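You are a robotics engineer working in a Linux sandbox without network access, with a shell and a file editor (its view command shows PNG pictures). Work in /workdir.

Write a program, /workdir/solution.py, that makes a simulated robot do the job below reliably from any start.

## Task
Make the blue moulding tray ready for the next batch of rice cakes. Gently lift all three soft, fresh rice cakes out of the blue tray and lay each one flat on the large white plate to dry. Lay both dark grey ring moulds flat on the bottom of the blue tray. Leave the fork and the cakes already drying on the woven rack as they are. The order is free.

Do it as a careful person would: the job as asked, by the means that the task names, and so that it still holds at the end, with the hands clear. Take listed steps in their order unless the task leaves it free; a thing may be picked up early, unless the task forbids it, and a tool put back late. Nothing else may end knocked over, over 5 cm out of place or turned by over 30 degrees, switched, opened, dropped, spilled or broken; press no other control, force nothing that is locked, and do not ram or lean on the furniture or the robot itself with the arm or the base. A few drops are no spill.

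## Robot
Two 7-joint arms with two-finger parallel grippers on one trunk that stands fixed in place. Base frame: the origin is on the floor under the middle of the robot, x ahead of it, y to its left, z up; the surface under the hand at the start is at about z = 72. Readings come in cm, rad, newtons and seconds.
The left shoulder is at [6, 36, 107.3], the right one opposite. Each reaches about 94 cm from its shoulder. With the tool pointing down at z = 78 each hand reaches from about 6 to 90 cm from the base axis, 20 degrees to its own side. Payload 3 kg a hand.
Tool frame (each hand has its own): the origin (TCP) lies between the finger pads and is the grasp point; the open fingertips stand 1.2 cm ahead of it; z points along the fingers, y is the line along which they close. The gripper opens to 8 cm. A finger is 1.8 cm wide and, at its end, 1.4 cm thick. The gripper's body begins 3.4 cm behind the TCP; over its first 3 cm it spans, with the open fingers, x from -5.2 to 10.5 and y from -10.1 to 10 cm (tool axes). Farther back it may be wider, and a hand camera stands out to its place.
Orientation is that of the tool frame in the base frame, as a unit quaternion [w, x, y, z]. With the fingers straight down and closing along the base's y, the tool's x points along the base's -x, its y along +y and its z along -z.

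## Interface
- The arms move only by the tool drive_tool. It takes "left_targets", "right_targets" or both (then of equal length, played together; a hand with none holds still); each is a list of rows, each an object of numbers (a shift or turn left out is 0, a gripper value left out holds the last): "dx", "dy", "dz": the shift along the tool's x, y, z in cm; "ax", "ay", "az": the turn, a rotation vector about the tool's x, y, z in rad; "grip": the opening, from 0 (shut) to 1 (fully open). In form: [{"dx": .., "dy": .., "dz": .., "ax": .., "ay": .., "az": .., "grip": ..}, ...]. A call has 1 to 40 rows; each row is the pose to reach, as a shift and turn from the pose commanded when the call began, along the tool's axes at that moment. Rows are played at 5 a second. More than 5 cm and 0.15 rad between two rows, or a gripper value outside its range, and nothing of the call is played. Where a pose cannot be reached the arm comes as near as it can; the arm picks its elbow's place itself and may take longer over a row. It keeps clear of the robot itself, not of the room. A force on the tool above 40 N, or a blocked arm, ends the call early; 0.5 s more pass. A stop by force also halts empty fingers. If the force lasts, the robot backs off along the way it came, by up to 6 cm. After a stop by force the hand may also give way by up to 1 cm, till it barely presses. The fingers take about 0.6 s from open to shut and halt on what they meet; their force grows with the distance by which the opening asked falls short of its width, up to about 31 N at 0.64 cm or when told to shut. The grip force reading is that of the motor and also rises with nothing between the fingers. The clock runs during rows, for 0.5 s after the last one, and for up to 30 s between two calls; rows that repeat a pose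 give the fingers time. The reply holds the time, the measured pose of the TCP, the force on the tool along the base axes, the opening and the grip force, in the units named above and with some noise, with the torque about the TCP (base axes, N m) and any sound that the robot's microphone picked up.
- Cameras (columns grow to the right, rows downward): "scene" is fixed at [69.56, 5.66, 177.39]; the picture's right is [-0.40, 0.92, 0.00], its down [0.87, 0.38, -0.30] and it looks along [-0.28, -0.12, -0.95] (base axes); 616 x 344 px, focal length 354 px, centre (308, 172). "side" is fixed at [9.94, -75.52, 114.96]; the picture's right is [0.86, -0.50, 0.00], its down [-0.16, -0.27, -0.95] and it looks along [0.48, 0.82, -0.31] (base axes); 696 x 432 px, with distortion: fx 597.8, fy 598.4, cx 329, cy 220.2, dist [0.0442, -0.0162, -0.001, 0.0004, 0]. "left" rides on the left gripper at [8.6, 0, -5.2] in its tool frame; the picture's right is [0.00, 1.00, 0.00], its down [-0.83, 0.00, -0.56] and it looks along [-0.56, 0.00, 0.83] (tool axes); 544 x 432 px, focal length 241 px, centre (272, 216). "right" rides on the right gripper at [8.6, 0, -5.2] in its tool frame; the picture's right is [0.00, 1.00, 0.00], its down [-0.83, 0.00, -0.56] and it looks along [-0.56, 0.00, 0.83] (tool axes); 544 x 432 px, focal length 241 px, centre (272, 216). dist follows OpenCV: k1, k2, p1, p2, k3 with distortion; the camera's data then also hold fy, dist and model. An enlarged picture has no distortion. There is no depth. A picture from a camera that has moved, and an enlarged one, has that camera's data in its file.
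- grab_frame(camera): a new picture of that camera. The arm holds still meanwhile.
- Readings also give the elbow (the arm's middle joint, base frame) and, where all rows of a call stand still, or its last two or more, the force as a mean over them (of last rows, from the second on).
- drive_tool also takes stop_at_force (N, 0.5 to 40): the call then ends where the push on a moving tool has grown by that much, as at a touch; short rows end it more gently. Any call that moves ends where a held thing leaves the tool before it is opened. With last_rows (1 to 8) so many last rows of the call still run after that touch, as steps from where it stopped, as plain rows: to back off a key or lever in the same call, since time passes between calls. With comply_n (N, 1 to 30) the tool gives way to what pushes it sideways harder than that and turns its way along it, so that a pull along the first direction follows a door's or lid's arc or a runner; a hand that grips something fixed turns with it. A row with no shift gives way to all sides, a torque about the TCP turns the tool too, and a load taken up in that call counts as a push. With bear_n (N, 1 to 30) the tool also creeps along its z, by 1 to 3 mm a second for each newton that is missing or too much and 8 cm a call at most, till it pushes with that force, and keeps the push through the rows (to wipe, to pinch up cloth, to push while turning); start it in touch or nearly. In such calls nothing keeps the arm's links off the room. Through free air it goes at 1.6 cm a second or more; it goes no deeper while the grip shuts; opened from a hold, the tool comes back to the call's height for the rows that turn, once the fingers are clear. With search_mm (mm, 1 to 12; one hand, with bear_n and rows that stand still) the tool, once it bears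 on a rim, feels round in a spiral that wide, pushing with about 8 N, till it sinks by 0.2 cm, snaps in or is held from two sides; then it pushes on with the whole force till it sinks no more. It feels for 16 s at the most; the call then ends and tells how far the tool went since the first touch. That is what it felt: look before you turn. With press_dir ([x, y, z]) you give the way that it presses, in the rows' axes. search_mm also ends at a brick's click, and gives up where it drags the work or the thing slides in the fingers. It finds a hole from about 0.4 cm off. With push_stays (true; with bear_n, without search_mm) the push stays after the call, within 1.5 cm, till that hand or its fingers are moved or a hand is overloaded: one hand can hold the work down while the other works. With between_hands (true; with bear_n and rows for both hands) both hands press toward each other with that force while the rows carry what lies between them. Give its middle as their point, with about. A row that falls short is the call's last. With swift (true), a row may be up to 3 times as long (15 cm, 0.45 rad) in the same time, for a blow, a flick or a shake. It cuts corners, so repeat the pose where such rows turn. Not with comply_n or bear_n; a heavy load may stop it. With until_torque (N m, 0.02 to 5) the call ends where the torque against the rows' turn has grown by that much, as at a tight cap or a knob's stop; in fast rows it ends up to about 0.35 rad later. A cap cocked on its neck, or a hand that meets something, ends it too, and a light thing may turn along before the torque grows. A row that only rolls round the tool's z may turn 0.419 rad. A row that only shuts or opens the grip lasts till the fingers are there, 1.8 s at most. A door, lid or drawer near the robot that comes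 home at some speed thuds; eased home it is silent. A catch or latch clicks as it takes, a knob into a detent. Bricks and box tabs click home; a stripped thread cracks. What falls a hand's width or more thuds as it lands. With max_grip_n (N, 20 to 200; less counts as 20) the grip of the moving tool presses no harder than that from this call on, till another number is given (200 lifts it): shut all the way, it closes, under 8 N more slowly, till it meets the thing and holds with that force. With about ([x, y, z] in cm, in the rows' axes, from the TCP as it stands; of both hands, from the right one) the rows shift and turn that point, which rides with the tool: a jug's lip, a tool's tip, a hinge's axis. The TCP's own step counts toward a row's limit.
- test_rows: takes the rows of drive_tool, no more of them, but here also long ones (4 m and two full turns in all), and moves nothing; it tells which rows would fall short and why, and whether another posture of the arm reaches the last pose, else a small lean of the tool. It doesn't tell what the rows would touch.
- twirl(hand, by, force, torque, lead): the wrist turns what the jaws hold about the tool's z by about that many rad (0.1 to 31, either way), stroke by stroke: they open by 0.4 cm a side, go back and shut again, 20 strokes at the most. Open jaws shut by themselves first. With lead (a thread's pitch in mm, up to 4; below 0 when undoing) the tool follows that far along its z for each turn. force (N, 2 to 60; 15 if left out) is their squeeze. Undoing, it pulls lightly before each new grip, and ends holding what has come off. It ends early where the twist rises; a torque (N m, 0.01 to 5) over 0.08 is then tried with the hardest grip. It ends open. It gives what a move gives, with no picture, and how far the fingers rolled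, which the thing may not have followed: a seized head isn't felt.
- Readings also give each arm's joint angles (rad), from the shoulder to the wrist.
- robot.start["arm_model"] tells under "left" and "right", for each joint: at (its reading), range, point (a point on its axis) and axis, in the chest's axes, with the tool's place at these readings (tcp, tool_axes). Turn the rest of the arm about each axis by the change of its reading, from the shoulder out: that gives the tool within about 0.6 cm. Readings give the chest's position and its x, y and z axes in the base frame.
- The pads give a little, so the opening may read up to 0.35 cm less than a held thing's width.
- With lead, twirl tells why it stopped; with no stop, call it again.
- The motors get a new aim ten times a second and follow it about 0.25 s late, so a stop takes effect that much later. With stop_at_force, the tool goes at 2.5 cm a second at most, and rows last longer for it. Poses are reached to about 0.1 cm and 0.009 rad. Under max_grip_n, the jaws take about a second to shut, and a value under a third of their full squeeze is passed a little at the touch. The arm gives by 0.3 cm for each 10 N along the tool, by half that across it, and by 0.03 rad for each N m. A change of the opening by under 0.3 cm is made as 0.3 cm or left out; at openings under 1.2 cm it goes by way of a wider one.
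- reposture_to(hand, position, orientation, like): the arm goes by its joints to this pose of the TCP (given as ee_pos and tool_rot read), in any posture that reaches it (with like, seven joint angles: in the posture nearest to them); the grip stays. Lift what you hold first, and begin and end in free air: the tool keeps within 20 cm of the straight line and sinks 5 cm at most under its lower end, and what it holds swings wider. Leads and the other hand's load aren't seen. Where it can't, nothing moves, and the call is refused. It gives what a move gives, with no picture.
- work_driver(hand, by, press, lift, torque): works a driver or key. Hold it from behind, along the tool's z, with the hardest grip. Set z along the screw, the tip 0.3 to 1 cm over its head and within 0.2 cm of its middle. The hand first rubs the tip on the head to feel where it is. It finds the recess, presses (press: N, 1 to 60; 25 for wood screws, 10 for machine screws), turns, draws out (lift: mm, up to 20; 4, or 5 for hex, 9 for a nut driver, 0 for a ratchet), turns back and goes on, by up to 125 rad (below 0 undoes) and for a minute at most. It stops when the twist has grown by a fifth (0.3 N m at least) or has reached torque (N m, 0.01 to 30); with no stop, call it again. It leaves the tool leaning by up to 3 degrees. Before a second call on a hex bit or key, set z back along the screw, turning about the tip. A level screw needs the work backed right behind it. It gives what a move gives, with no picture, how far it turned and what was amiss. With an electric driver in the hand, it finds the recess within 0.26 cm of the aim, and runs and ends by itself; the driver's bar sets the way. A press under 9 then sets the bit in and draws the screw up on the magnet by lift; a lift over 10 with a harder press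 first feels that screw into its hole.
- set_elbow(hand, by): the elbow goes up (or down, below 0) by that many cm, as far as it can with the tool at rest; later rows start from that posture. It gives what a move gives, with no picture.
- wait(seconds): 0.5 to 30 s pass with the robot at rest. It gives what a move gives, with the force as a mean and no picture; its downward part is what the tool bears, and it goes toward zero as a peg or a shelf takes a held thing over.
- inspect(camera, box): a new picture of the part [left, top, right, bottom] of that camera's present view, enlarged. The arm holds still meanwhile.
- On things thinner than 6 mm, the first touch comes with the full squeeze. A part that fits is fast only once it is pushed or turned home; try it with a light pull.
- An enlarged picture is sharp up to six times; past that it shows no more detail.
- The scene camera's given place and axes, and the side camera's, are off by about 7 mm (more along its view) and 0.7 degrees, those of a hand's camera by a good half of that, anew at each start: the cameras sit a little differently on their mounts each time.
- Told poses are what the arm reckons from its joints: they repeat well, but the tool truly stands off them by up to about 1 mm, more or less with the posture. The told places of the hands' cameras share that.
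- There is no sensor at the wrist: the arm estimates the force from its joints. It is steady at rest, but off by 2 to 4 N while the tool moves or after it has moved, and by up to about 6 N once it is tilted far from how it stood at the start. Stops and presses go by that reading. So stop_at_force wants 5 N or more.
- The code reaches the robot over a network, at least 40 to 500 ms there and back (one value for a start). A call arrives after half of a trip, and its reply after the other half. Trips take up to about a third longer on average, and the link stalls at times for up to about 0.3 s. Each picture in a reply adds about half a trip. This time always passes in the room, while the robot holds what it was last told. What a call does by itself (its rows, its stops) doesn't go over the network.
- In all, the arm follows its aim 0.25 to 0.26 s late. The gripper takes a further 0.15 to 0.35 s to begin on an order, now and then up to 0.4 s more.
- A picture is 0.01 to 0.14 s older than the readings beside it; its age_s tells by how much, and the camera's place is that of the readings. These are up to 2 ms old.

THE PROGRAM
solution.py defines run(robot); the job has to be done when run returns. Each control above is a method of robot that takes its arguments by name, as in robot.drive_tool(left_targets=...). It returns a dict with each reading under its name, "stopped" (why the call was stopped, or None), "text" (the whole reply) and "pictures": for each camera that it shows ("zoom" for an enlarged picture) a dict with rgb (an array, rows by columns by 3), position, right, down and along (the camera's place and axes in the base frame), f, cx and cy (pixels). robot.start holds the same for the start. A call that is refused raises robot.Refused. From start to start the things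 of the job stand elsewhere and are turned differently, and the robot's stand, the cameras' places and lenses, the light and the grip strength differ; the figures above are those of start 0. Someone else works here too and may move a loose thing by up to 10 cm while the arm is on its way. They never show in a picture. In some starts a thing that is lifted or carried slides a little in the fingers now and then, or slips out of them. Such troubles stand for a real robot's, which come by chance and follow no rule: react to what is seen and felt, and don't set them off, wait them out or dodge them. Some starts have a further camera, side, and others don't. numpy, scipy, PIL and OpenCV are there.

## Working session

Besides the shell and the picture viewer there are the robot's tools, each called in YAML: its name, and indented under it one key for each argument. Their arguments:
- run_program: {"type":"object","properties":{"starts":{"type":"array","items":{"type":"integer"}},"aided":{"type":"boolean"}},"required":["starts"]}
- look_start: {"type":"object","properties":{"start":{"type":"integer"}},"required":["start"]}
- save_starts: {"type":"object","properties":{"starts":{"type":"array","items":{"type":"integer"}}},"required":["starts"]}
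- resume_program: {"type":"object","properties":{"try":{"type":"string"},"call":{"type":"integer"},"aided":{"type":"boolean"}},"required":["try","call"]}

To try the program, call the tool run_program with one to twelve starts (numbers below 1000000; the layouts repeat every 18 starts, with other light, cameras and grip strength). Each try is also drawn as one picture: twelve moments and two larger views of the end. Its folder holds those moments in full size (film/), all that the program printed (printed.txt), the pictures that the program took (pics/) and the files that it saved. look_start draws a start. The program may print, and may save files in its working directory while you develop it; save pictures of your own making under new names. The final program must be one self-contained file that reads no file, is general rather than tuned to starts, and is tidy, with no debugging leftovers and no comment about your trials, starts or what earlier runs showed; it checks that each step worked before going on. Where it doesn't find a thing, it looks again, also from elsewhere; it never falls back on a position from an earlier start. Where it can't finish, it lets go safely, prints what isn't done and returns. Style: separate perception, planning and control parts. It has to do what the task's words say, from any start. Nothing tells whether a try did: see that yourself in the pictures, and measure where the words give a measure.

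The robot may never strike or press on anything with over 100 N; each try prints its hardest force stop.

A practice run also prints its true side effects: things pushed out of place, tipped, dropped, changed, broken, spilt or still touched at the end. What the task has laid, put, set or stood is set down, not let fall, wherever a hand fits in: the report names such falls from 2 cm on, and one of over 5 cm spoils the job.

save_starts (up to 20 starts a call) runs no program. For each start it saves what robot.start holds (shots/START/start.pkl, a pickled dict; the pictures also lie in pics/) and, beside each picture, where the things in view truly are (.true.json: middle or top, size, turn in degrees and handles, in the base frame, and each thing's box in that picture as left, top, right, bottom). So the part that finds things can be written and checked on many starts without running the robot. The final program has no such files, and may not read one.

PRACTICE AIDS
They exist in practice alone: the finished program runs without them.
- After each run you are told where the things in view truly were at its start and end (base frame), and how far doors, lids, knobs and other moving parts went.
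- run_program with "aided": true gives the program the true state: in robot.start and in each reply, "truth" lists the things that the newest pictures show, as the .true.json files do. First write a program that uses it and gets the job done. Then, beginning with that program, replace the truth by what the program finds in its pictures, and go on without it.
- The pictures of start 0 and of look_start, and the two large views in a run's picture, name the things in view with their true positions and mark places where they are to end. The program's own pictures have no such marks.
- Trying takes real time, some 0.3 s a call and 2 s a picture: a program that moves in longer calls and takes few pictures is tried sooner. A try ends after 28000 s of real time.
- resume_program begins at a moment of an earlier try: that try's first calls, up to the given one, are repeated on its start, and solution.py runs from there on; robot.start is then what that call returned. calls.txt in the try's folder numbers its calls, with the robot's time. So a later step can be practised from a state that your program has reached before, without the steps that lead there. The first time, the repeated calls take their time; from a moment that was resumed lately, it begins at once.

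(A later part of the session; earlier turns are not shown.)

```bash
cd /workdir; cat src/e_job.py; dev/build.sh; grep -n "LOG\|DEV" solution.py; awk 'length>100' solution.py | head; rm -rf src_v8; cp -r src src_v8
```

```text
# ----------------------------------------------------------------------------------- job

FIRST_LOOKS = [((55, -3), -0.1), ((35, -5), -0.35)]
FURTHER_LOOKS = [((62, -14), -0.1), ((35, 7), -0.35), ((35, -17), -0.35), ((26, -5), -0.45),
                 ((60, 14), -0.2), ((48, -5), -0.45), ((35, -3), -0.35)]
LOOK_AHEAD = {"tray": 0.0, "plate": 15.0}
ATTEMPTS_PER_THING, ATTEMPTS_IN_ALL = 4, 24


class Job:
    def __init__(self, robot):
        self.arms = {side: Arm(robot, side) for side in SIDES}
        self.arm = self.arms["left"]
        self.scene = Scene()
        self.drying = None
        self.balks = []
        self.attempts = []
        self.before_loss = None
        self.to_lay_anew = []
        self.overturned = False

    def park(self):
        self.arm.travel(park_pose(self.arm.side))
        self.arm.unwind()

    def use(self, side):
        """Work with this arm; the other one is parked first."""
        if side != self.arm.side:
            self.park()
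            self.arm = self.arms[side]

    def survey(self):
        """Look over the whole work place, from further places while something is missing."""
        views, earlier = [], self.scene
        looks = sorted(FIRST_LOOKS, key=lambda look: distance(look[0], self.arm.pose.position))
        for xy, pitch in looks + FURTHER_LOOKS:
            pose = camera_pose(xy, pitch)
            if not reachable(self.arm.side, pose.position, pose.angles):
                self.use(nearer_side(xy))
            self.arm.travel(pose)
            views.append(self.arm.look())
            self.arm.unwind()
            if len(views) >= len(FIRST_LOOKS):
                self.scene = read_scene(views)
                add_covered_rings(self.scene, earlier)
                if not missing(self.scene):
                    break
        if self.drying is None:
            self.drying = self.scene.drying
        elif missing(self.scene) == [CAKE.name]:
            add_stray_cakes(views, self.scene, self.drying)
        if self.before_loss is not None:
            self.to_lay_anew += [thing for thing in self.scene.things
                                 if not thing.among(self.before_loss)]
            self.before_loss = None

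    def waiting(self):
        """The things still to be laid, with those that have fallen or leave others no room."""
        return [thing for thing in self.scene.things if thing.kind.destination in self.scene.dishes
                and (thing.among(self.to_lay_anew) or not lies_well(self.scene, thing))]

    def attempts_on(self, thing):
        return sum(other.kind is thing.kind and other.among([thing]) for other in self.attempts)

    def grasp_for(self, thing, heading):
        pose, _ = plan_grasp(self.scene, thing, self.arm.side, heading, self.balks)
        if pose is None:
            raise StepFailed(f"there is no way to take the {thing.kind.name}")
        return pose

    def approach(self, thing):
        """Bring the hand above a thing and look closely. Gives the thing as seen, and the grasp,
        which is turned as nearly as may be like the hand that will lay it down."""
        self.use(side_for(self.scene, thing))
        set_down = plan_set_down(self.scene.without(thing), thing.kind, self.arm.side,
                                 (0, 0, 0), self.balks)
        pose = self.grasp_for(thing, set_down.angles[0])
        for _ in range(3):
            self.go_above(pose)
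            hover = pose
            in_sight = observe(self.arm.look(), self.scene, thing.support, [thing.kind])
            seen = next((other for other in in_sight if other.among([thing])),
                        thing if self.scene.covers(thing) else None)
            if seen is None:
                self.balks.append(hover)
                raise StepFailed(f"the {thing.kind.name} is not where it was")
            thing, pose = seen, self.grasp_for(seen, hover.angles[0])
            if np.abs(pose.angles - hover.angles).sum() < 0.5:
                break
        return thing, pose

    def go_above(self, pose):
        if not self.arm.travel(pose):
            self.balks.append(pose)
            raise StepFailed(f"the {self.arm.side} hand did not get to where it was sent")

    def lower(self, pose, beyond, tolerance):
        """Lower the hand to a pose. False if it met something on its way down. A ring that has
        tilted in the fingers touches early, which will do: it tips flat as it is let go."""
        droop = RING_DROOP if self.arm.load is RING else 0
        if self.arm.descend(pose, beyond, tolerance) > tolerance + droop:
            self.balks.append(pose)
            self.arm.rise(2.5)
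            return False
        return True

    def try_hold(self, opening):
        """Close the fingers and raise the hand in two steps. Whether a cake comes along, and
        whether it stays where it was gripped."""
        arm = self.arm
        arm.set_opening(opening)
        gripped = arm.look()
        arm.rise(1.2)
        raised = arm.look()
        arm.rise(0.7)
        last = arm.look()
        held = shows_rice(last) and cake_slide(raised, last, least_likeness=0.55) < 0.35
        self.overturned |= held and shows_underside(last)
        return held, cake_slide(gripped, last, least_likeness=0.45) < 0.6

    def lift_cake(self, cake):
        """Close on a cake and raise it a little. Whether it comes along. If it sags in the
        fingers, it is lowered and held a step closer."""
        arm, ground = self.arm, self.arm.pose
        squeezes = (max(self.attempts_on(cake) - 1, 0)
                    + (cake.support != "tray" or cake.among(self.to_lay_anew)))
        hold = CAKE_HOLD - CAKE_HOLD_STEP * min(squeezes, 3)
        arm.set_opening(hold + 0.45)
        held, firm = self.try_hold(hold)
        if held and not firm:
            arm.follow([ground], CREEP, stop_at_force=TOUCH_FORCE)
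            held, _ = self.try_hold(hold - CAKE_HOLD_STEP)
        return held

    def lift_ring(self, ring):
        """Close on a ring, draw it out from under any rim and raise it a little. Whether it is
        held across its middle; if not, whatever the fingers have is lowered again."""
        arm = self.arm
        central = distance(arm.pose.position, ring.xy) < 1.1
        arm.rise(RING.gap)
        arm.set_opening(0, max_grip_n=GRIP_FORCE)
        free = arm.pose.moved(at_height(way_out(self.scene, ring), 0))
        arm.follow([arm.pose.raised(0.3), free.raised(0.3), free.raised(1.5 if central else 0.3)],
                   CAREFUL)
        if central and arm.opening > 2 * RING.radius - 0.8:
            return True
        arm.follow([free], CREEP, stop_at_force=TOUCH_FORCE)
        return False

    def take(self, thing, pose):
        """Grip a thing with the fingertips on the ground beside it."""
        self.arm.set_opening(thing.kind.approach)
        self.go_above(pose)
        if not self.lower(pose, beyond=0.7, tolerance=0.6):
            raise StepFailed("the hand met something on its way down")
        self.scene.things.remove(thing)
        self.arm.load = thing.kind
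        if not (self.lift_cake(thing) if thing.kind is CAKE else self.lift_ring(thing)):
            self.balks.append(pose)
            raise StepFailed(f"the {thing.kind.name} is not held well enough to be carried")
        self.to_lay_anew = [other for other in self.to_lay_anew if not other.among([thing])]

    def carry_to(self, pose):
        """Carry the load to a pose and look from there; None if the hand did not get there."""
        arm, kind = self.arm, self.arm.load
        arrived = arm.travel(pose)
        view = arm.look()
        if not (shows_rice(view) if kind is CAKE else arm.opening > RING.radius):
            arm.load = None
            raise StepFailed(f"the {kind.name} slipped out of the hand")
        return view if arrived else None

    def find_again(self, name):
        """Look for a dish with the load in the hand. Whether it has moved."""
        known = self.scene.dishes[name]
        looks = sorted(FIRST_LOOKS + FURTHER_LOOKS,
                       key=lambda look: distance(look[0], known.xy - [LOOK_AHEAD[name], 0]))
        for pose in [self.arm.pose.aloft().raised(12)] + [camera_pose(*look) for look in looks]:
            view = reachable(self.arm.side, pose.position, pose.angles) and self.carry_to(pose)
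            dish = view and FIND_DISH[name](view)
            if dish:
                self.scene.move_dish(name, dish)
                observe(view, self.scene, name, (CAKE, RING))
                return distance(dish.xy, known.xy) > 1
        raise StepFailed(f"the {name} is not to be found")

    def bring_near(self, pose, from_above):
        """Lower the load till it is just short of a pose, and look from there. It must still sit
        in the fingers as it did in the view from above."""
        arm, kind = self.arm, self.arm.load
        self.go_above(pose)
        arm.follow([pose.raised(2.0)], CAREFUL, stop_at_force=BUMP_FORCE)
        view = arm.look()
        slipped = cake_slide(from_above, view) > 0.6 if kind is CAKE else arm.opening < RING.radius
        if slipped:
            self.let_go()
            raise StepFailed(f"the {kind.name} slipped on its way down")
        return view

    def bring_down(self, like):
        """Carry the load to its destination and lower it to the floor. Seen from above, and again
        from just short of the floor, the dish must be in its place; if not, it is looked for."""
        kind, name, sure = self.arm.load, self.arm.load.destination, False
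        beyond, tolerance = (0, 0.15) if kind is CAKE else (0.9, 1.2)
        for _ in range(6):
            hover = plan_set_down(self.scene, kind, self.arm.side, like, self.balks)
            view = self.carry_to(hover)
            if view is None:
                self.balks.append(hover)
                continue
            stays = sure or DISH_STAYS[name](view, self.scene.dishes[name])
            if stays:
                observe(view, self.scene, name, [kind])
                like = (hover.angles[0], *like[1:])
                pose = plan_set_down(self.scene, kind, self.arm.side, like, self.balks)
                view = self.bring_near(pose, view)
                stays = sure or DISH_STAYS[name](view, self.scene.dishes[name])
            if stays and self.lower(pose, beyond, tolerance):
                return
            sure = not stays and not self.find_again(name)
        raise StepFailed(f"the {kind.name} could not be brought to the {name}")

    def put_back(self, pose):
        """Lower the load where it was taken, once the hand is above that place."""
        if self.arm.load and any(self.arm.travel(pose) for _ in range(2)):
            self.arm.descend(pose, beyond=0.7, tolerance=0.6)

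    def let_go(self):
        """Open the hand where it is, and raise it."""
        arm = self.arm
        if arm.load:
            arm.set_opening(arm.load.release)
            arm.load = None
        arm.follow([arm.pose.raised(2.5)], CAREFUL)
        arm.follow([arm.pose.aloft()], LOADED)
        arm.set_opening(FULL_OPENING)

    def transfer(self, thing):
        """Move a thing to its destination. If that fails, it is put back."""
        thing, pose = self.approach(thing)
        if thing not in self.waiting():
            return
        try:
            self.take(thing, pose)
            self.before_loss = list(self.scene.things)
            try:
                self.bring_down(pose.angles)
            except StepFailed:
                self.put_back(pose)
                raise
        finally:
            self.let_go()
        self.before_loss = None

    def work(self):
        """Survey and move one thing, in turns. Each survey also checks the move before it: what
        does not lie well is taken again."""
        self.use("right")
        while True:
            self.survey()
            waiting = [thing for thing in self.waiting()
                       if self.attempts_on(thing) < ATTEMPTS_PER_THING]
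            if not waiting or len(self.attempts) == ATTEMPTS_IN_ALL:
                return
            thing = next_in_turn(self.scene, waiting, self.to_lay_anew, self.balks)
            self.attempts.append(thing)
            try:
                self.transfer(thing)
            except StepFailed as failure:
                print(f"Looking again: {failure}.")
                if isinstance(failure, NoRoom):
                    self.to_lay_anew += self.scene.on(thing.kind.destination)

    def shortcomings(self):
        return ([f"{name} not found" for name in missing(self.scene)]
                + [f"a {thing.kind.name} does not lie well in the {thing.kind.destination}"
                   for thing in self.scene.things if not lies_well(self.scene, thing)]
                + (["a rice cake lies upside down"] if self.overturned else []))


def run(robot):
    job = Job(robot)
    for step in (job.work, job.park):
        try:
            step()
        except robot.Refused as refusal:
            print(f"Stopped: {refusal}.")
    shortcomings = job.shortcomings()
    print("Not done: " + "; ".join(shortcomings) + "." if shortcomings else
          "Done: the cakes lie on the plate and the rings in the tray.")
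1384 solution.py
```

run_program:
  starts: [178,179,180,181,182,183,184,185,186]
  aided: false

```text
start 178: the program ran to its end; ended at 366 s after 177 calls; force stops 0; side effects: none; picture: runs/077_start178/film.png
truly, at the start (base frame, cm): fresh rice cake middle [33.3, -13.2, 73.0]; dinner plate middle [72.9, -12.1, 73.4], turned 94.0 degrees; fresh rice cake middle [39.4, -15.2, 73.0]; fresh rice cake middle [38.7, -4.9, 73.0]; ring mould middle [53.4, -4.4, 72.6], turned 0.0 degrees; blue tray top [33.8, -8.0, 72.3], turned -89.0 degrees; ring mould middle [69.4, 9.8, 72.6], turned -97.0 degrees; drying rice cake middle [67.4, 18.7, 72.8], turned -113.0 degrees; drying rice cake middle [62.0, 18.6, 72.7], turned 154.0 degrees; drying rice cake middle [67.3, 23.9, 72.8], turned -97.0 degrees; drying rice cake middle [72.7, 18.7, 72.8], turned 64.0 degrees; drying rice cake middle [62.1, 24.2, 72.7], turned -110.0 degrees; drying rice cake middle [72.5, 24.1, 72.7], turned 10.0 degrees; drying rice cake middle [55.7, 18.1, 72.7], turned 67.0 degrees; drying rice cake middle [67.3, 29.2, 72.8], turned 6.0 degrees; drying rice cake middle [55.6, 24.0, 72.7], turned -154.0 degrees
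truly, at the end (base frame, cm): fresh rice cake middle [71.1, -8.9, 73.4]; dinner plate middle [72.9, -12.1, 73.4], turned 94.0 degrees; fresh rice cake middle [71.1, -15.3, 73.4]; fresh rice cake middle [76.8, -11.9, 73.6]; ring mould middle [38.7, -3.0, 72.9], turned 0.0 degrees; blue tray top [33.9, -7.9, 72.3], turned -89.0 degrees; ring mould middle [34.1, -17.4, 72.9], turned -169.0 degrees; drying rice cake middle [61.7, 48.3, 72.8], turned 67.0 degrees; drying rice cake middle [57.3, 42.5, 72.7], turned -69.0 degrees; drying rice cake middle [62.9, 42.7, 72.7], turned -148.0 degrees; drying rice cake middle [55.4, 48.3, 72.7], turned 142.0 degrees; drying rice cake middle [67.1, 48.1, 72.7], turned 179.0 degrees; drying rice cake middle [68.1, 42.0, 72.8], turned -69.0 degrees; drying rice cake middle [62.4, 36.7, 72.7], turned -29.0 degrees; drying rice cake middle [56.4, 36.4, 72.7], turned 97.0 degrees; drying rice cake middle [50.9, 42.8, 72.7], turned -121.0 degrees
Looking again: the ring mould slipped out of the hand.
Looking again: the ring mould is not where it was.
Looking again: the ring mould is not where it was.
Looking again: the ring mould is not where it was.
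Done: the cakes lie on the plate and the rings in the tray.

start 179: the program ran to its end; ended at 302 s after 140 calls; force stops 0; side effects: none; picture: runs/077_start179/film.png
truly, at the start (base frame, cm): fresh rice cake middle [33.3, -8.2, 73.0]; dinner plate middle [75.6, -10.2, 73.5], turned -128.0 degrees; fresh rice cake middle [39.4, -10.2, 73.0]; fresh rice cake middle [38.7, 0.1, 73.0]; ring mould middle [52.5, 12.9, 72.6], turned 179.0 degrees; blue tray top [33.8, -2.9, 72.3], turned -89.0 degrees; ring mould middle [68.1, 15.5, 72.6], turned -8.0 degrees; drying rice cake middle [55.7, 23.1, 72.7], turned 67.0 degrees; drying rice cake middle [62.0, 23.6, 72.7], turned 154.0 degrees; drying rice cake middle [49.4, 24.3, 72.7], turned -82.0 degrees; drying rice cake middle [55.6, 29.0, 72.7], turned -154.0 degrees; drying rice cake middle [62.1, 29.2, 72.7], turned -110.0 degrees; drying rice cake middle [67.4, 23.7, 72.8], turned -113.0 degrees; drying rice cake middle [49.2, 30.1, 72.7], turned 144.0 degrees; drying rice cake middle [67.3, 28.9, 72.8], turned -97.0 degrees; drying rice cake middle [43.5, 25.5, 72.8], turned 43.0 degrees
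truly, at the end (base frame, cm): fresh rice cake middle [73.4, -7.0, 73.5]; dinner plate middle [75.6, -10.2, 73.5], turned -128.0 degrees; fresh rice cake middle [73.4, -13.2, 73.4]; fresh rice cake middle [79.3, -10.0, 73.7]; ring mould middle [33.7, -12.7, 72.9], turned 102.0 degrees; blue tray top [33.9, -2.9, 72.3], turned -89.0 degrees; ring mould middle [38.5, 2.2, 72.9], turned -34.0 degrees; drying rice cake middle [57.3, 47.5, 72.7], turned -69.0 degrees; drying rice cake middle [62.4, 41.8, 72.7], turned -29.0 degrees; drying rice cake middle [62.9, 47.7, 72.7], turned -148.0 degrees; drying rice cake middle [56.4, 41.4, 72.7], turned 97.0 degrees; drying rice cake middle [68.1, 47.0, 72.8], turned -69.0 degrees; drying rice cake middle [61.7, 53.3, 72.8], turned 67.0 degrees; drying rice cake middle [67.8, 41.8, 72.7], turned -161.0 degrees; drying rice cake middle [55.4, 53.3, 72.7], turned 142.0 degrees; drying rice cake middle [50.8, 47.8, 72.7], turned -121.0 degrees
Done: the cakes lie on the plate and the rings in the tray.

start 180: the program ran to its end; ended at 292 s after 151 calls; force stops 0; side effects: none; picture: runs/077_start180/film.png
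truly, at the start (base frame, cm): fresh rice cake middle [33.3, -3.2, 73.0]; dinner plate middle [65.2, -6.1, 73.2], turned -171.0 degrees; fresh rice cake middle [39.4, -5.2, 73.0]; fresh rice cake middle [38.7, 5.1, 73.0]; ring mould middle [57.8, 18.1, 72.6], turned 65.0 degrees; blue tray top [33.8, 2.1, 72.3], turned -89.0 degrees; ring mould middle [69.0, 18.6, 72.6], turned -34.0 degrees; drying rice cake middle [55.7, 28.1, 72.7], turned 67.0 degrees; drying rice cake middle [62.0, 28.6, 72.7], turned 154.0 degrees; drying rice cake middle [49.4, 29.3, 72.7], turned -82.0 degrees; drying rice cake middle [55.6, 34.0, 72.7], turned -154.0 degrees; drying rice cake middle [67.4, 28.7, 72.8], turned -113.0 degrees; drying rice cake middle [62.1, 34.2, 72.7], turned -110.0 degrees; drying rice cake middle [49.2, 35.1, 72.7], turned 144.0 degrees; drying rice cake middle [67.3, 33.9, 72.8], turned -97.0 degrees; drying rice cake middle [43.5, 30.5, 72.8], turned 43.0 degrees
truly, at the end (base frame, cm): fresh rice cake middle [63.7, -3.2, 73.3]; dinner plate middle [65.2, -6.1, 73.2], turned -171.0 degrees; fresh rice cake middle [63.4, -9.7, 73.3]; fresh rice cake middle [69.3, -6.1, 73.3]; ring mould middle [39.1, -3.2, 72.9], turned 65.0 degrees; blue tray top [33.9, 2.1, 72.3], turned -89.0 degrees; ring mould middle [38.6, 7.0, 72.9], turned -34.0 degrees; drying rice cake middle [62.4, 46.8, 72.7], turned -29.0 degrees; drying rice cake middle [56.4, 46.4, 72.7], turned 97.0 degrees; drying rice cake middle [62.0, 39.7, 72.7], turned -11.0 degrees; drying rice cake middle [55.3, 40.2, 72.7], turned -164.0 degrees; drying rice cake middle [67.8, 46.8, 72.7], turned -161.0 degrees; drying rice cake middle [57.3, 52.5, 72.7], turned -69.0 degrees; drying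 rice cake middle [62.9, 52.7, 72.7], turned -148.0 degrees; drying rice cake middle [67.3, 39.2, 72.8], turned 6.0 degrees; drying rice cake middle [50.0, 46.6, 72.8], turned 173.0 degrees
Done: the cakes lie on the plate and the rings in the tray.

start 181: the program ran to its end; ended at 294 s after 140 calls; force stops 0; side effects: none; picture: runs/077_start181/film.png
truly, at the start (base frame, cm): fresh rice cake middle [33.3, -13.2, 73.0]; dinner plate middle [75.1, -11.8, 73.5], turned 4.0 degrees; fresh rice cake middle [39.4, -15.2, 73.0]; fresh rice cake middle [38.7, -4.9, 73.0]; ring mould middle [53.8, -2.3, 72.6], turned 61.0 degrees; blue tray top [33.8, -8.0, 72.3], turned -89.0 degrees; ring mould middle [74.9, 10.2, 72.8], turned -97.0 degrees; drying rice cake middle [67.3, 23.9, 72.8], turned -97.0 degrees; drying rice cake middle [67.4, 18.7, 72.8], turned -113.0 degrees; drying rice cake middle [62.1, 24.2, 72.7], turned -110.0 degrees; drying rice cake middle [62.0, 18.6, 72.7], turned 154.0 degrees; drying rice cake middle [72.5, 24.1, 72.7], turned 10.0 degrees; drying rice cake middle [67.3, 29.2, 72.8], turned 6.0 degrees; drying rice cake middle [72.7, 18.7, 72.8], turned 64.0 degrees; drying rice cake middle [62.0, 29.6, 72.7], turned -11.0 degrees; drying rice cake middle [55.6, 24.0, 72.7], turned -154.0 degrees
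truly, at the end (base frame, cm): fresh rice cake middle [73.1, -8.7, 73.4]; dinner plate middle [75.1, -11.8, 73.5], turned 4.0 degrees; fresh rice cake middle [73.0, -15.0, 73.4]; fresh rice cake middle [78.8, -11.7, 73.6]; ring mould middle [38.3, -3.0, 72.9], turned 61.0 degrees; blue tray top [33.8, -8.0, 72.3], turned -89.0 degrees; ring mould middle [33.7, -17.5, 72.9], turned -150.0 degrees; drying rice cake middle [61.7, 48.3, 72.8], turned 67.0 degrees; drying rice cake middle [62.9, 42.7, 72.7], turned -148.0 degrees; drying rice cake middle [57.3, 42.5, 72.7], turned -69.0 degrees; drying rice cake middle [55.4, 48.3, 72.7], turned 142.0 degrees; drying rice cake middle [67.1, 48.1, 72.7], turned 179.0 degrees; drying rice cake middle [68.1, 42.0, 72.8], turned -69.0 degrees; drying rice cake middle [62.4, 36.7, 72.7], turned -29.0 degrees; drying rice cake middle [56.4, 36.4, 72.7], turned 97.0 degrees; drying rice cake middle [50.9, 42.8, 72.7], turned -121.0 degrees
Done: the cakes lie on the plate and the rings in the tray.

start 182: the program ran to its end; ended at 336 s after 153 calls; force stops 0; side effects: none; picture: runs/077_start182/film.png
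truly, at the start (base frame, cm): fresh rice cake middle [34.6, -6.7, 73.1]; dinner plate middle [77.3, -8.7, 73.5], turned 166.0 degrees; fresh rice cake middle [28.6, -4.7, 73.0]; fresh rice cake middle [29.4, -15.1, 73.2]; ring mould middle [59.0, 13.2, 72.6], turned 149.0 degrees; blue tray top [34.2, -11.9, 72.5], turned 92.0 degrees; ring mould middle [71.8, 13.5, 72.6], turned -8.0 degrees; drying rice cake middle [55.7, 23.1, 72.7], turned 67.0 degrees; drying rice cake middle [62.0, 23.6, 72.7], turned 154.0 degrees; drying rice cake middle [67.4, 23.7, 72.8], turned -113.0 degrees; drying rice cake middle [49.4, 24.3, 72.7], turned -82.0 degrees; drying rice cake middle [62.1, 29.2, 72.7], turned -110.0 degrees; drying rice cake middle [55.6, 29.0, 72.7], turned -154.0 degrees; drying rice cake middle [67.3, 28.9, 72.8], turned -97.0 degrees; drying rice cake middle [72.7, 23.7, 72.8], turned 64.0 degrees; drying rice cake middle [49.2, 30.1, 72.7], turned 144.0 degrees
truly, at the end (base frame, cm): fresh rice cake middle [79.7, -11.4, 73.5]; dinner plate middle [77.3, -8.7, 73.5], turned 166.0 degrees; fresh rice cake middle [73.6, -9.9, 73.5]; fresh rice cake middle [78.1, -5.7, 73.6]; ring mould middle [29.0, -7.0, 73.0], turned 150.0 degrees; blue tray top [34.3, -11.6, 72.5], turned 92.0 degrees; ring mould middle [29.2, -17.0, 73.1], turned -8.0 degrees; drying rice cake middle [57.3, 47.5, 72.7], turned -69.0 degrees; drying rice cake middle [62.4, 41.7, 72.7], turned -29.0 degrees; drying rice cake middle [62.9, 47.7, 72.7], turned -148.0 degrees; drying rice cake middle [56.4, 41.4, 72.7], turned 97.0 degrees; drying rice cake middle [68.1, 47.0, 72.8], turned -69.0 degrees; drying rice cake middle [61.7, 53.3, 72.8], turned 67.0 degrees; drying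 rice cake middle [67.8, 41.8, 72.7], turned -161.0 degrees; drying rice cake middle [55.4, 53.3, 72.7], turned 142.0 degrees; drying rice cake middle [50.9, 47.8, 72.7], turned -121.0 degrees
Done: the cakes lie on the plate and the rings in the tray.

start 183: the program ran to its end; ended at 281 s after 140 calls; force stops 0; side effects: none; picture: runs/077_start183/film.png
truly, at the start (base frame, cm): fresh rice cake middle [38.3, -8.2, 73.0]; dinner plate middle [74.3, -12.0, 73.4], turned 34.0 degrees; fresh rice cake middle [44.4, -10.2, 73.0]; fresh rice cake middle [43.7, 0.1, 73.0]; ring mould middle [66.1, 12.5, 72.6], turned 148.0 degrees; blue tray top [38.8, -2.9, 72.3], turned -89.0 degrees; ring mould middle [79.6, 13.2, 72.8], turned -127.0 degrees; drying rice cake middle [54.4, 24.3, 72.7], turned -82.0 degrees; drying rice cake middle [60.7, 23.1, 72.7], turned 67.0 degrees; drying rice cake middle [48.5, 25.5, 72.8], turned 43.0 degrees; drying rice cake middle [54.2, 30.1, 72.7], turned 144.0 degrees; drying rice cake middle [60.6, 29.0, 72.7], turned -154.0 degrees; drying rice cake middle [67.0, 23.6, 72.7], turned 154.0 degrees; drying rice cake middle [49.0, 31.1, 72.7], turned -156.0 degrees; drying rice cake middle [42.6, 24.7, 72.7], turned 112.0 degrees; drying rice cake middle [67.1, 29.2, 72.7], turned -110.0 degrees
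truly, at the end (base frame, cm): fresh rice cake middle [72.3, -9.0, 73.4]; dinner plate middle [74.3, -12.0, 73.4], turned 34.0 degrees; fresh rice cake middle [72.5, -15.3, 73.4]; fresh rice cake middle [78.1, -12.2, 73.5]; ring mould middle [43.6, 2.3, 72.9], turned 148.0 degrees; blue tray top [39.0, -2.9, 72.3], turned -89.0 degrees; ring mould middle [43.7, -8.1, 72.9], turned -128.0 degrees; drying rice cake middle [62.3, 47.5, 72.7], turned -69.0 degrees; drying rice cake middle [61.4, 41.4, 72.7], turned 97.0 degrees; drying rice cake middle [55.8, 47.8, 72.7], turned -121.0 degrees; drying rice cake middle [55.0, 41.6, 72.8], turned 173.0 degrees; drying rice cake middle [67.4, 41.8, 72.7], turned -29.0 degrees; drying rice cake middle [60.4, 53.3, 72.7], turned 142.0 degrees; drying rice cake middle [67.9, 47.7, 72.7], turned -148.0 degrees; drying rice cake middle [60.3, 35.2, 72.7], turned -164.0 degrees; drying rice cake middle [54.1, 53.5, 72.8], turned -76.0 degrees
Done: the cakes lie on the plate and the rings in the tray.

start 184: the program ran to its end; ended at 272 s after 141 calls; force stops 0; side effects: none; picture: runs/077_start184/film.png
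truly, at the start (base frame, cm): fresh rice cake middle [38.3, -3.2, 73.0]; dinner plate middle [76.9, -5.1, 73.4], turned -105.0 degrees; fresh rice cake middle [44.4, -5.2, 73.0]; fresh rice cake middle [43.7, 5.1, 73.0]; ring mould middle [59.6, 18.1, 72.6], turned -129.0 degrees; blue tray top [38.9, 2.0, 72.3], turned -89.0 degrees; ring mould middle [77.4, 18.0, 72.6], turned -71.0 degrees; drying rice cake middle [48.5, 30.5, 72.8], turned 43.0 degrees; drying rice cake middle [42.6, 29.7, 72.7], turned 112.0 degrees; drying rice cake middle [54.4, 29.3, 72.7], turned -82.0 degrees; drying rice cake middle [36.9, 28.7, 72.7], turned 157.0 degrees; drying rice cake middle [49.0, 36.1, 72.7], turned -156.0 degrees; drying rice cake middle [43.6, 35.9, 72.7], turned -108.0 degrees; drying rice cake middle [54.2, 35.0, 72.7], turned 144.0 degrees; drying rice cake middle [60.7, 28.1, 72.7], turned 67.0 degrees; drying rice cake middle [38.2, 34.4, 72.7], turned -80.0 degrees
truly, at the end (base frame, cm): fresh rice cake middle [79.3, -7.9, 73.5]; dinner plate middle [76.9, -5.1, 73.4], turned -105.0 degrees; fresh rice cake middle [72.8, -6.3, 73.4]; fresh rice cake middle [76.7, -1.2, 73.5]; ring mould middle [43.6, 7.0, 72.9], turned -129.0 degrees; blue tray top [38.8, 2.1, 72.3], turned -89.0 degrees; ring mould middle [38.9, -7.9, 72.9], turned -151.0 degrees; drying rice cake middle [61.4, 46.4, 72.7], turned 97.0 degrees; drying rice cake middle [55.0, 46.6, 72.8], turned 173.0 degrees; drying rice cake middle [60.3, 40.2, 72.7], turned -164.0 degrees; drying rice cake middle [54.1, 40.9, 72.7], turned -48.0 degrees; drying rice cake middle [67.4, 46.7, 72.7], turned -29.0 degrees; drying rice cake middle [62.3, 52.5, 72.7], turned -69.0 degrees; drying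 rice cake middle [55.9, 52.8, 72.7], turned -121.0 degrees; drying rice cake middle [67.0, 39.6, 72.7], turned -11.0 degrees; drying rice cake middle [49.0, 46.9, 72.7], turned -128.0 degrees
Done: the cakes lie on the plate and the rings in the tray.

start 185: the program ran to its end; ended at 307 s after 144 calls; force stops 0; side effects: none; picture: runs/077_start185/film.png
truly, at the start (base frame, cm): fresh rice cake middle [40.1, -3.6, 73.1]; dinner plate middle [90.6, -12.2, 73.4], turned 121.0 degrees; fresh rice cake middle [33.9, -1.6, 73.0]; fresh rice cake middle [34.9, -12.1, 73.1]; ring mould middle [57.9, 12.0, 72.6], turned 75.0 degrees; blue tray top [39.7, -9.0, 72.4], turned 91.0 degrees; ring mould middle [75.4, 13.9, 72.6], turned -58.0 degrees; drying rice cake middle [60.6, 29.0, 72.7], turned -154.0 degrees; drying rice cake middle [60.7, 23.1, 72.7], turned 67.0 degrees; drying rice cake middle [54.4, 24.3, 72.7], turned -82.0 degrees; drying rice cake middle [54.2, 30.0, 72.7], turned 144.0 degrees; drying rice cake middle [67.0, 23.6, 72.7], turned 154.0 degrees; drying rice cake middle [67.1, 29.2, 72.7], turned -110.0 degrees; drying rice cake middle [60.3, 35.2, 72.7], turned -164.0 degrees; drying rice cake middle [48.5, 25.5, 72.8], turned 43.0 degrees; drying rice cake middle [54.1, 35.9, 72.7], turned -48.0 degrees
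truly, at the end (base frame, cm): fresh rice cake middle [91.8, -15.8, 73.4]; dinner plate middle [90.6, -12.2, 73.4], turned 121.0 degrees; fresh rice cake middle [86.4, -12.3, 73.5]; fresh rice cake middle [90.8, -8.5, 73.4]; ring mould middle [34.7, -14.2, 73.1], turned 76.0 degrees; blue tray top [39.8, -9.0, 72.4], turned 91.0 degrees; ring mould middle [34.7, -4.1, 73.0], turned -58.0 degrees; drying rice cake middle [62.3, 47.5, 72.7], turned -69.0 degrees; drying rice cake middle [61.4, 41.4, 72.7], turned 97.0 degrees; drying rice cake middle [55.9, 47.8, 72.7], turned -121.0 degrees; drying rice cake middle [55.0, 41.6, 72.8], turned 173.0 degrees; drying rice cake middle [67.4, 41.7, 72.7], turned -29.0 degrees; drying rice cake middle [60.4, 53.3, 72.7], turned 142.0 degrees; drying rice cake middle [67.9, 47.7, 72.7], turned -148.0 degrees; drying rice cake middle [60.3, 35.2, 72.7], turned -164.0 degrees; drying rice cake middle [54.1, 53.5, 72.8], turned -76.0 degrees
Done: the cakes lie on the plate and the rings in the tray.

start 186: the program ran to its end; ended at 317 s after 140 calls; force stops 0; side effects: none; picture: runs/077_start186/film.png
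truly, at the start (base frame, cm): fresh rice cake middle [33.3, -13.2, 73.0]; dinner plate middle [69.9, -15.5, 73.4], turned 49.0 degrees; fresh rice cake middle [39.4, -15.2, 73.0]; fresh rice cake middle [38.7, -4.9, 73.0]; ring mould middle [60.5, 9.3, 72.6], turned -169.0 degrees; blue tray top [33.8, -8.0, 72.3], turned -89.0 degrees; ring mould middle [69.6, 9.1, 72.6], turned 162.0 degrees; stained tin lid middle [64.8, -39.8, 65.7], turned -88.0 degrees; drying rice cake middle [62.0, 18.6, 72.7], turned 154.0 degrees; drying rice cake middle [55.7, 18.1, 72.7], turned 67.0 degrees; drying rice cake middle [67.4, 18.7, 72.8], turned -113.0 degrees; drying rice cake middle [62.1, 24.2, 72.7], turned -110.0 degrees; drying rice cake middle [55.6, 24.0, 72.7], turned -154.0 degrees; drying rice cake middle [49.4, 19.3, 72.7], turned -82.0 degrees; drying rice cake middle [67.3, 23.9, 72.8], turned -97.0 degrees; drying rice cake middle [72.7, 18.7, 72.8], turned 64.0 degrees
truly, at the end (base frame, cm): fresh rice cake middle [68.2, -12.3, 73.4]; dinner plate middle [69.9, -15.5, 73.4], turned 49.0 degrees; fresh rice cake middle [68.1, -18.5, 73.4]; fresh rice cake middle [73.8, -15.3, 73.5]; ring mould middle [34.0, -17.9, 72.9], turned 154.0 degrees; blue tray top [33.9, -7.9, 72.3], turned -89.0 degrees; ring mould middle [38.5, -2.7, 72.9], turned 163.0 degrees; drying rice cake middle [61.7, 48.3, 72.8], turned 67.0 degrees; drying rice cake middle [62.9, 42.7, 72.7], turned -148.0 degrees; drying rice cake middle [57.3, 42.5, 72.7], turned -69.0 degrees; drying rice cake middle [55.4, 48.3, 72.7], turned 142.0 degrees; drying rice cake middle [67.1, 48.1, 72.7], turned 179.0 degrees; drying rice cake middle [68.1, 42.0, 72.8], turned -69.0 degrees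; drying rice cake middle [62.4, 36.7, 72.7], turned -29.0 degrees; drying rice cake middle [56.4, 36.4, 72.7], turned 97.0 degrees; drying rice cake middle [62.1, 54.2, 72.7], turned -16.0 degrees
Done: the cakes lie on the plate and the rings in the tray.
```

View /workdir/runs/077_start178/film.png

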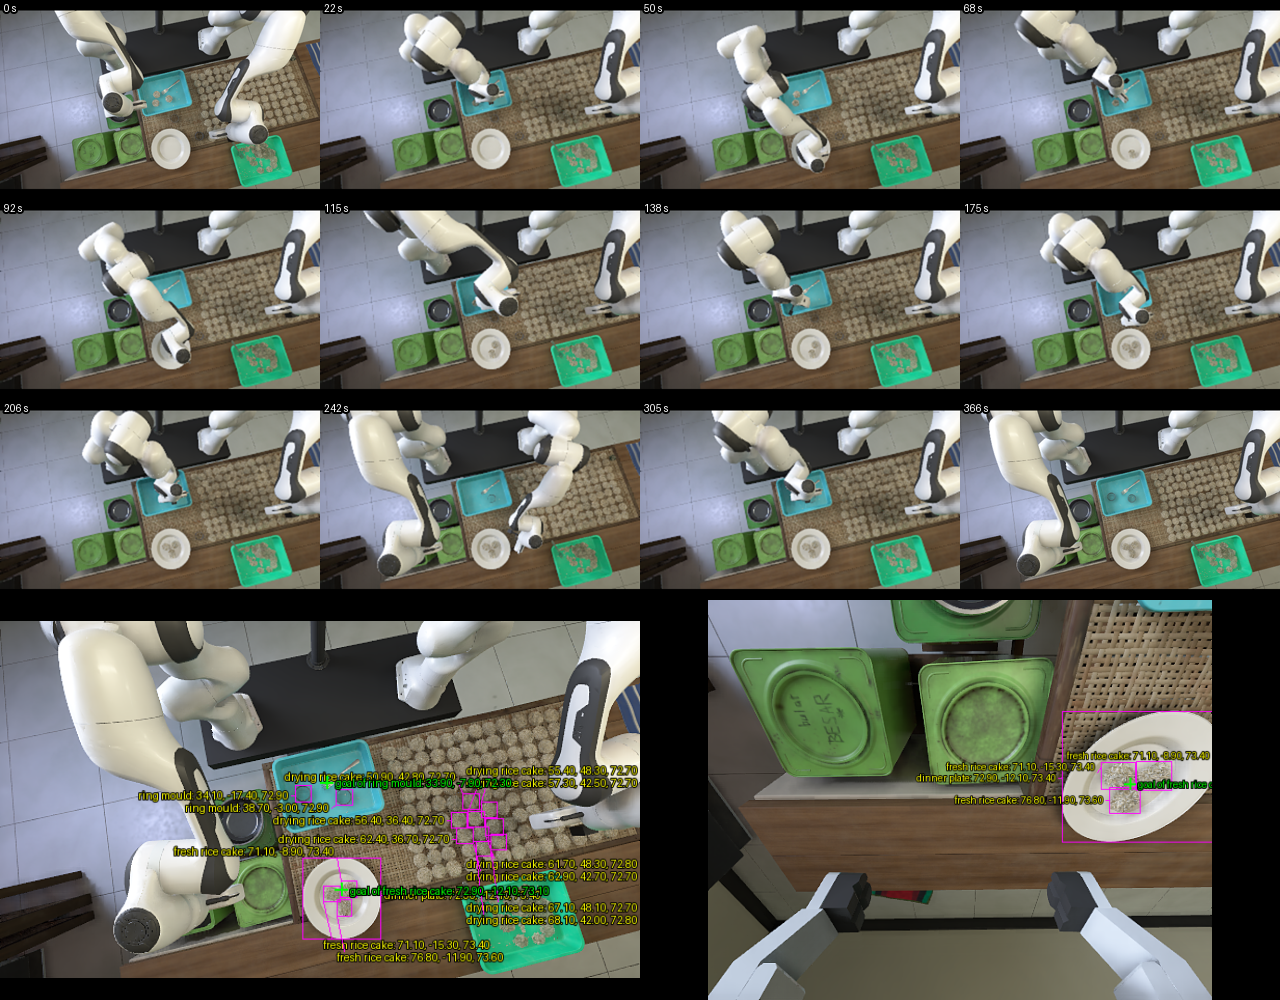

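```bash
cd /workdir; cat dev/pics.py; cat dev/callof.sh; ls runs/077_start178/pics | tr '\n' ' '; echo; tail -90 runs/077_start178/calls.txt | cut -c1-150
```

```text
"""python3 dev/pics.py COLS SCALE RUN:START:n,n ... (picture numbers; a-b ranges)"""
import sys,glob,cv2,numpy as np,os
cols,scale=int(sys.argv[1]),float(sys.argv[2]); ims=[]
for a in sys.argv[3:]:
    r,s,ns=a.split(':'); d=f'/workdir/runs/{r}_start{s}/pics/'
    files=sorted(f for f in glob.glob(d+'*.png') if ('left' in f or 'right' in f) and not os.path.basename(f).startswith('000'))
    for n in ns.split(','):
        lo,hi=(map(int,n.split('-')) if '-' in n else (int(n),int(n)))
        for f in files:
            k=int(os.path.basename(f).split('_')[0])
            if lo<=k<=hi:
                im=cv2.imread(f); cv2.putText(im,f'{s}:{k}',(5,30),0,1.0,(0,255,255),2); ims.append(im)
while len(ims)%cols: ims.append(ims[0]*0)
cv2.imwrite('/tmp/o.png',cv2.resize(np.vstack([np.hstack(ims[i:i+cols]) for i in range(0,len(ims),cols)]),None,fx=scale,fy=scale,interpolation=cv2.INTER_AREA))
#!/bin/bash
# callof.sh RUNDIR : picture -> call
paste -d' ' <(ls runs/$1/pics | grep png | grep -v ^000) <(grep grab_frame runs/$1/calls.txt | cut -d' ' -f1) | sed 's/.png /=/' | tr '\n' ' '
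000_left.json 000_left.png 000_right.json 000_right.png 000_scene.json 000_scene.png 000_side.json 000_side.png 004_right.json 004_right.png 006_right.json 006_right.png 009_right.json 009_right.png 018_right.json 018_right.png 020_right.json 020_right.png 022_right.json 022_right.png 025_right.json 025_right.png 029_right.json 029_right.png 039_right.json 039_right.png 042_right.json 042_right.png 045_right.json 045_right.png 054_right.json 054_right.png 056_right.json 056_right.png 058_right.json 058_right.png 061_right.json 061_right.png 065_right.json 065_right.png 075_right.json 075_right.png 078_right.json 078_right.png 082_right.json 082_right.png 090_right.json 090_right.png 093_right.json 093_right.png 095_right.json 095_right.png 098_right.json 098_right.png 101_right.json 101_right.png 111_right.json 111_right.png 113_right.json 113_right.png 115_right.json 115_right.png 126_right.json 126_right.png 130_right.json 130_right.png 139_right.json 139_right.png 142_right.json 142_right.png 145_left.json 145_left.png 156_left.json 156_left.png 162_left.json 162_left.png 164_left.json 164_left.png 167_right.json 167_right.png 170_right.json 170_right.png 172_right.json 172_right.png 174_right.json 174_right.png 176_right.json 176_right.png 179_right.json 179_right.png 181_right.json 181_right.png 183_right.json 183_right.png 185_right.json 185_right.png 188_right.json 188_right.png 198_right.json 198_right.png 201_right.json 201_right.png 210_right.json 210_right.png 212_right.json 212_right.png 
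88 165.8 s grab_frame
89 168.4 s drive_tool
90 168.6 s grab_frame
91 173.5 s drive_tool
92 173.7 s grab_frame
93 175.0 s drive_tool
94 176.5 s drive_tool
95 180.4 s drive_tool
96 183.5 s drive_tool
97 185.0 s drive_tool
98 186.8 s drive_tool
99 188.8 s drive_tool
100 192.9 s drive_tool
101 193.1 s grab_frame
102 195.0 s drive_tool
103 199.1 s drive_tool
104 199.3 s grab_frame
105 200.9 s drive_tool
106 204.6 s drive_tool
107 205.9 s drive_tool
108 208.4 s drive_tool
109 210.3 s drive_tool
110 211.6 s drive_tool
111 214.1 s drive_tool
112 214.3 s grab_frame
113 216.9 s drive_tool
114 217.1 s grab_frame
115 222.2 s drive_tool
116 226.0 s drive_tool
117 226.2 s grab_frame
118 228.0 s drive_tool
119 229.5 s drive_tool
120 233.3 s drive_tool
121 236.7 s drive_tool
122 238.2 s drive_tool
123 240.0 s drive_tool
124 242.1 s drive_tool
125 248.1 s drive_tool
126 248.3 s grab_frame
127 250.9 s drive_tool
128 252.4 s drive_tool
129 254.1 s drive_tool
130 256.6 s drive_tool
131 256.8 s grab_frame
132 259.6 s drive_tool
133 259.8 s grab_frame
134 265.6 s drive_tool
135 269.8 s drive_tool
136 269.9 s grab_frame
137 273.2 s drive_tool
138 273.4 s grab_frame
139 276.0 s drive_tool
140 276.1 s grab_frame
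141 281.4 s drive_tool
142 281.6 s grab_frame
143 284.9 s drive_tool
144 285.0 s grab_frame
145 287.6 s drive_tool
146 287.8 s grab_frame
147 292.9 s drive_tool
148 293.1 s grab_frame
149 296.3 s drive_tool
150 296.5 s grab_frame
151 299.1 s drive_tool
152 299.3 s grab_frame
153 304.5 s drive_tool
154 304.7 s grab_frame
155 306.2 s drive_tool
156 307.7 s drive_tool
157 311.4 s drive_tool
158 314.8 s drive_tool
159 316.4 s drive_tool
160 318.2 s drive_tool
161 320.3 s drive_tool
162 328.7 s drive_tool
163 328.9 s grab_frame
164 335.1 s drive_tool
165 339.2 s drive_tool
166 339.4 s grab_frame
167 341.0 s drive_tool
168 344.9 s drive_tool
169 346.0 s drive_tool
170 348.5 s drive_tool
171 350.4 s drive_tool
172 351.6 s drive_tool
173 357.4 s drive_tool
174 357.5 s grab_frame
175 360.1 s drive_tool
176 360.3 s grab_frame
177 365.5 s drive_tool
```

```bash
cd /workdir; python3 dev/pics.py 4 0.75 077:178:145-198
```

```text
(no output)
```

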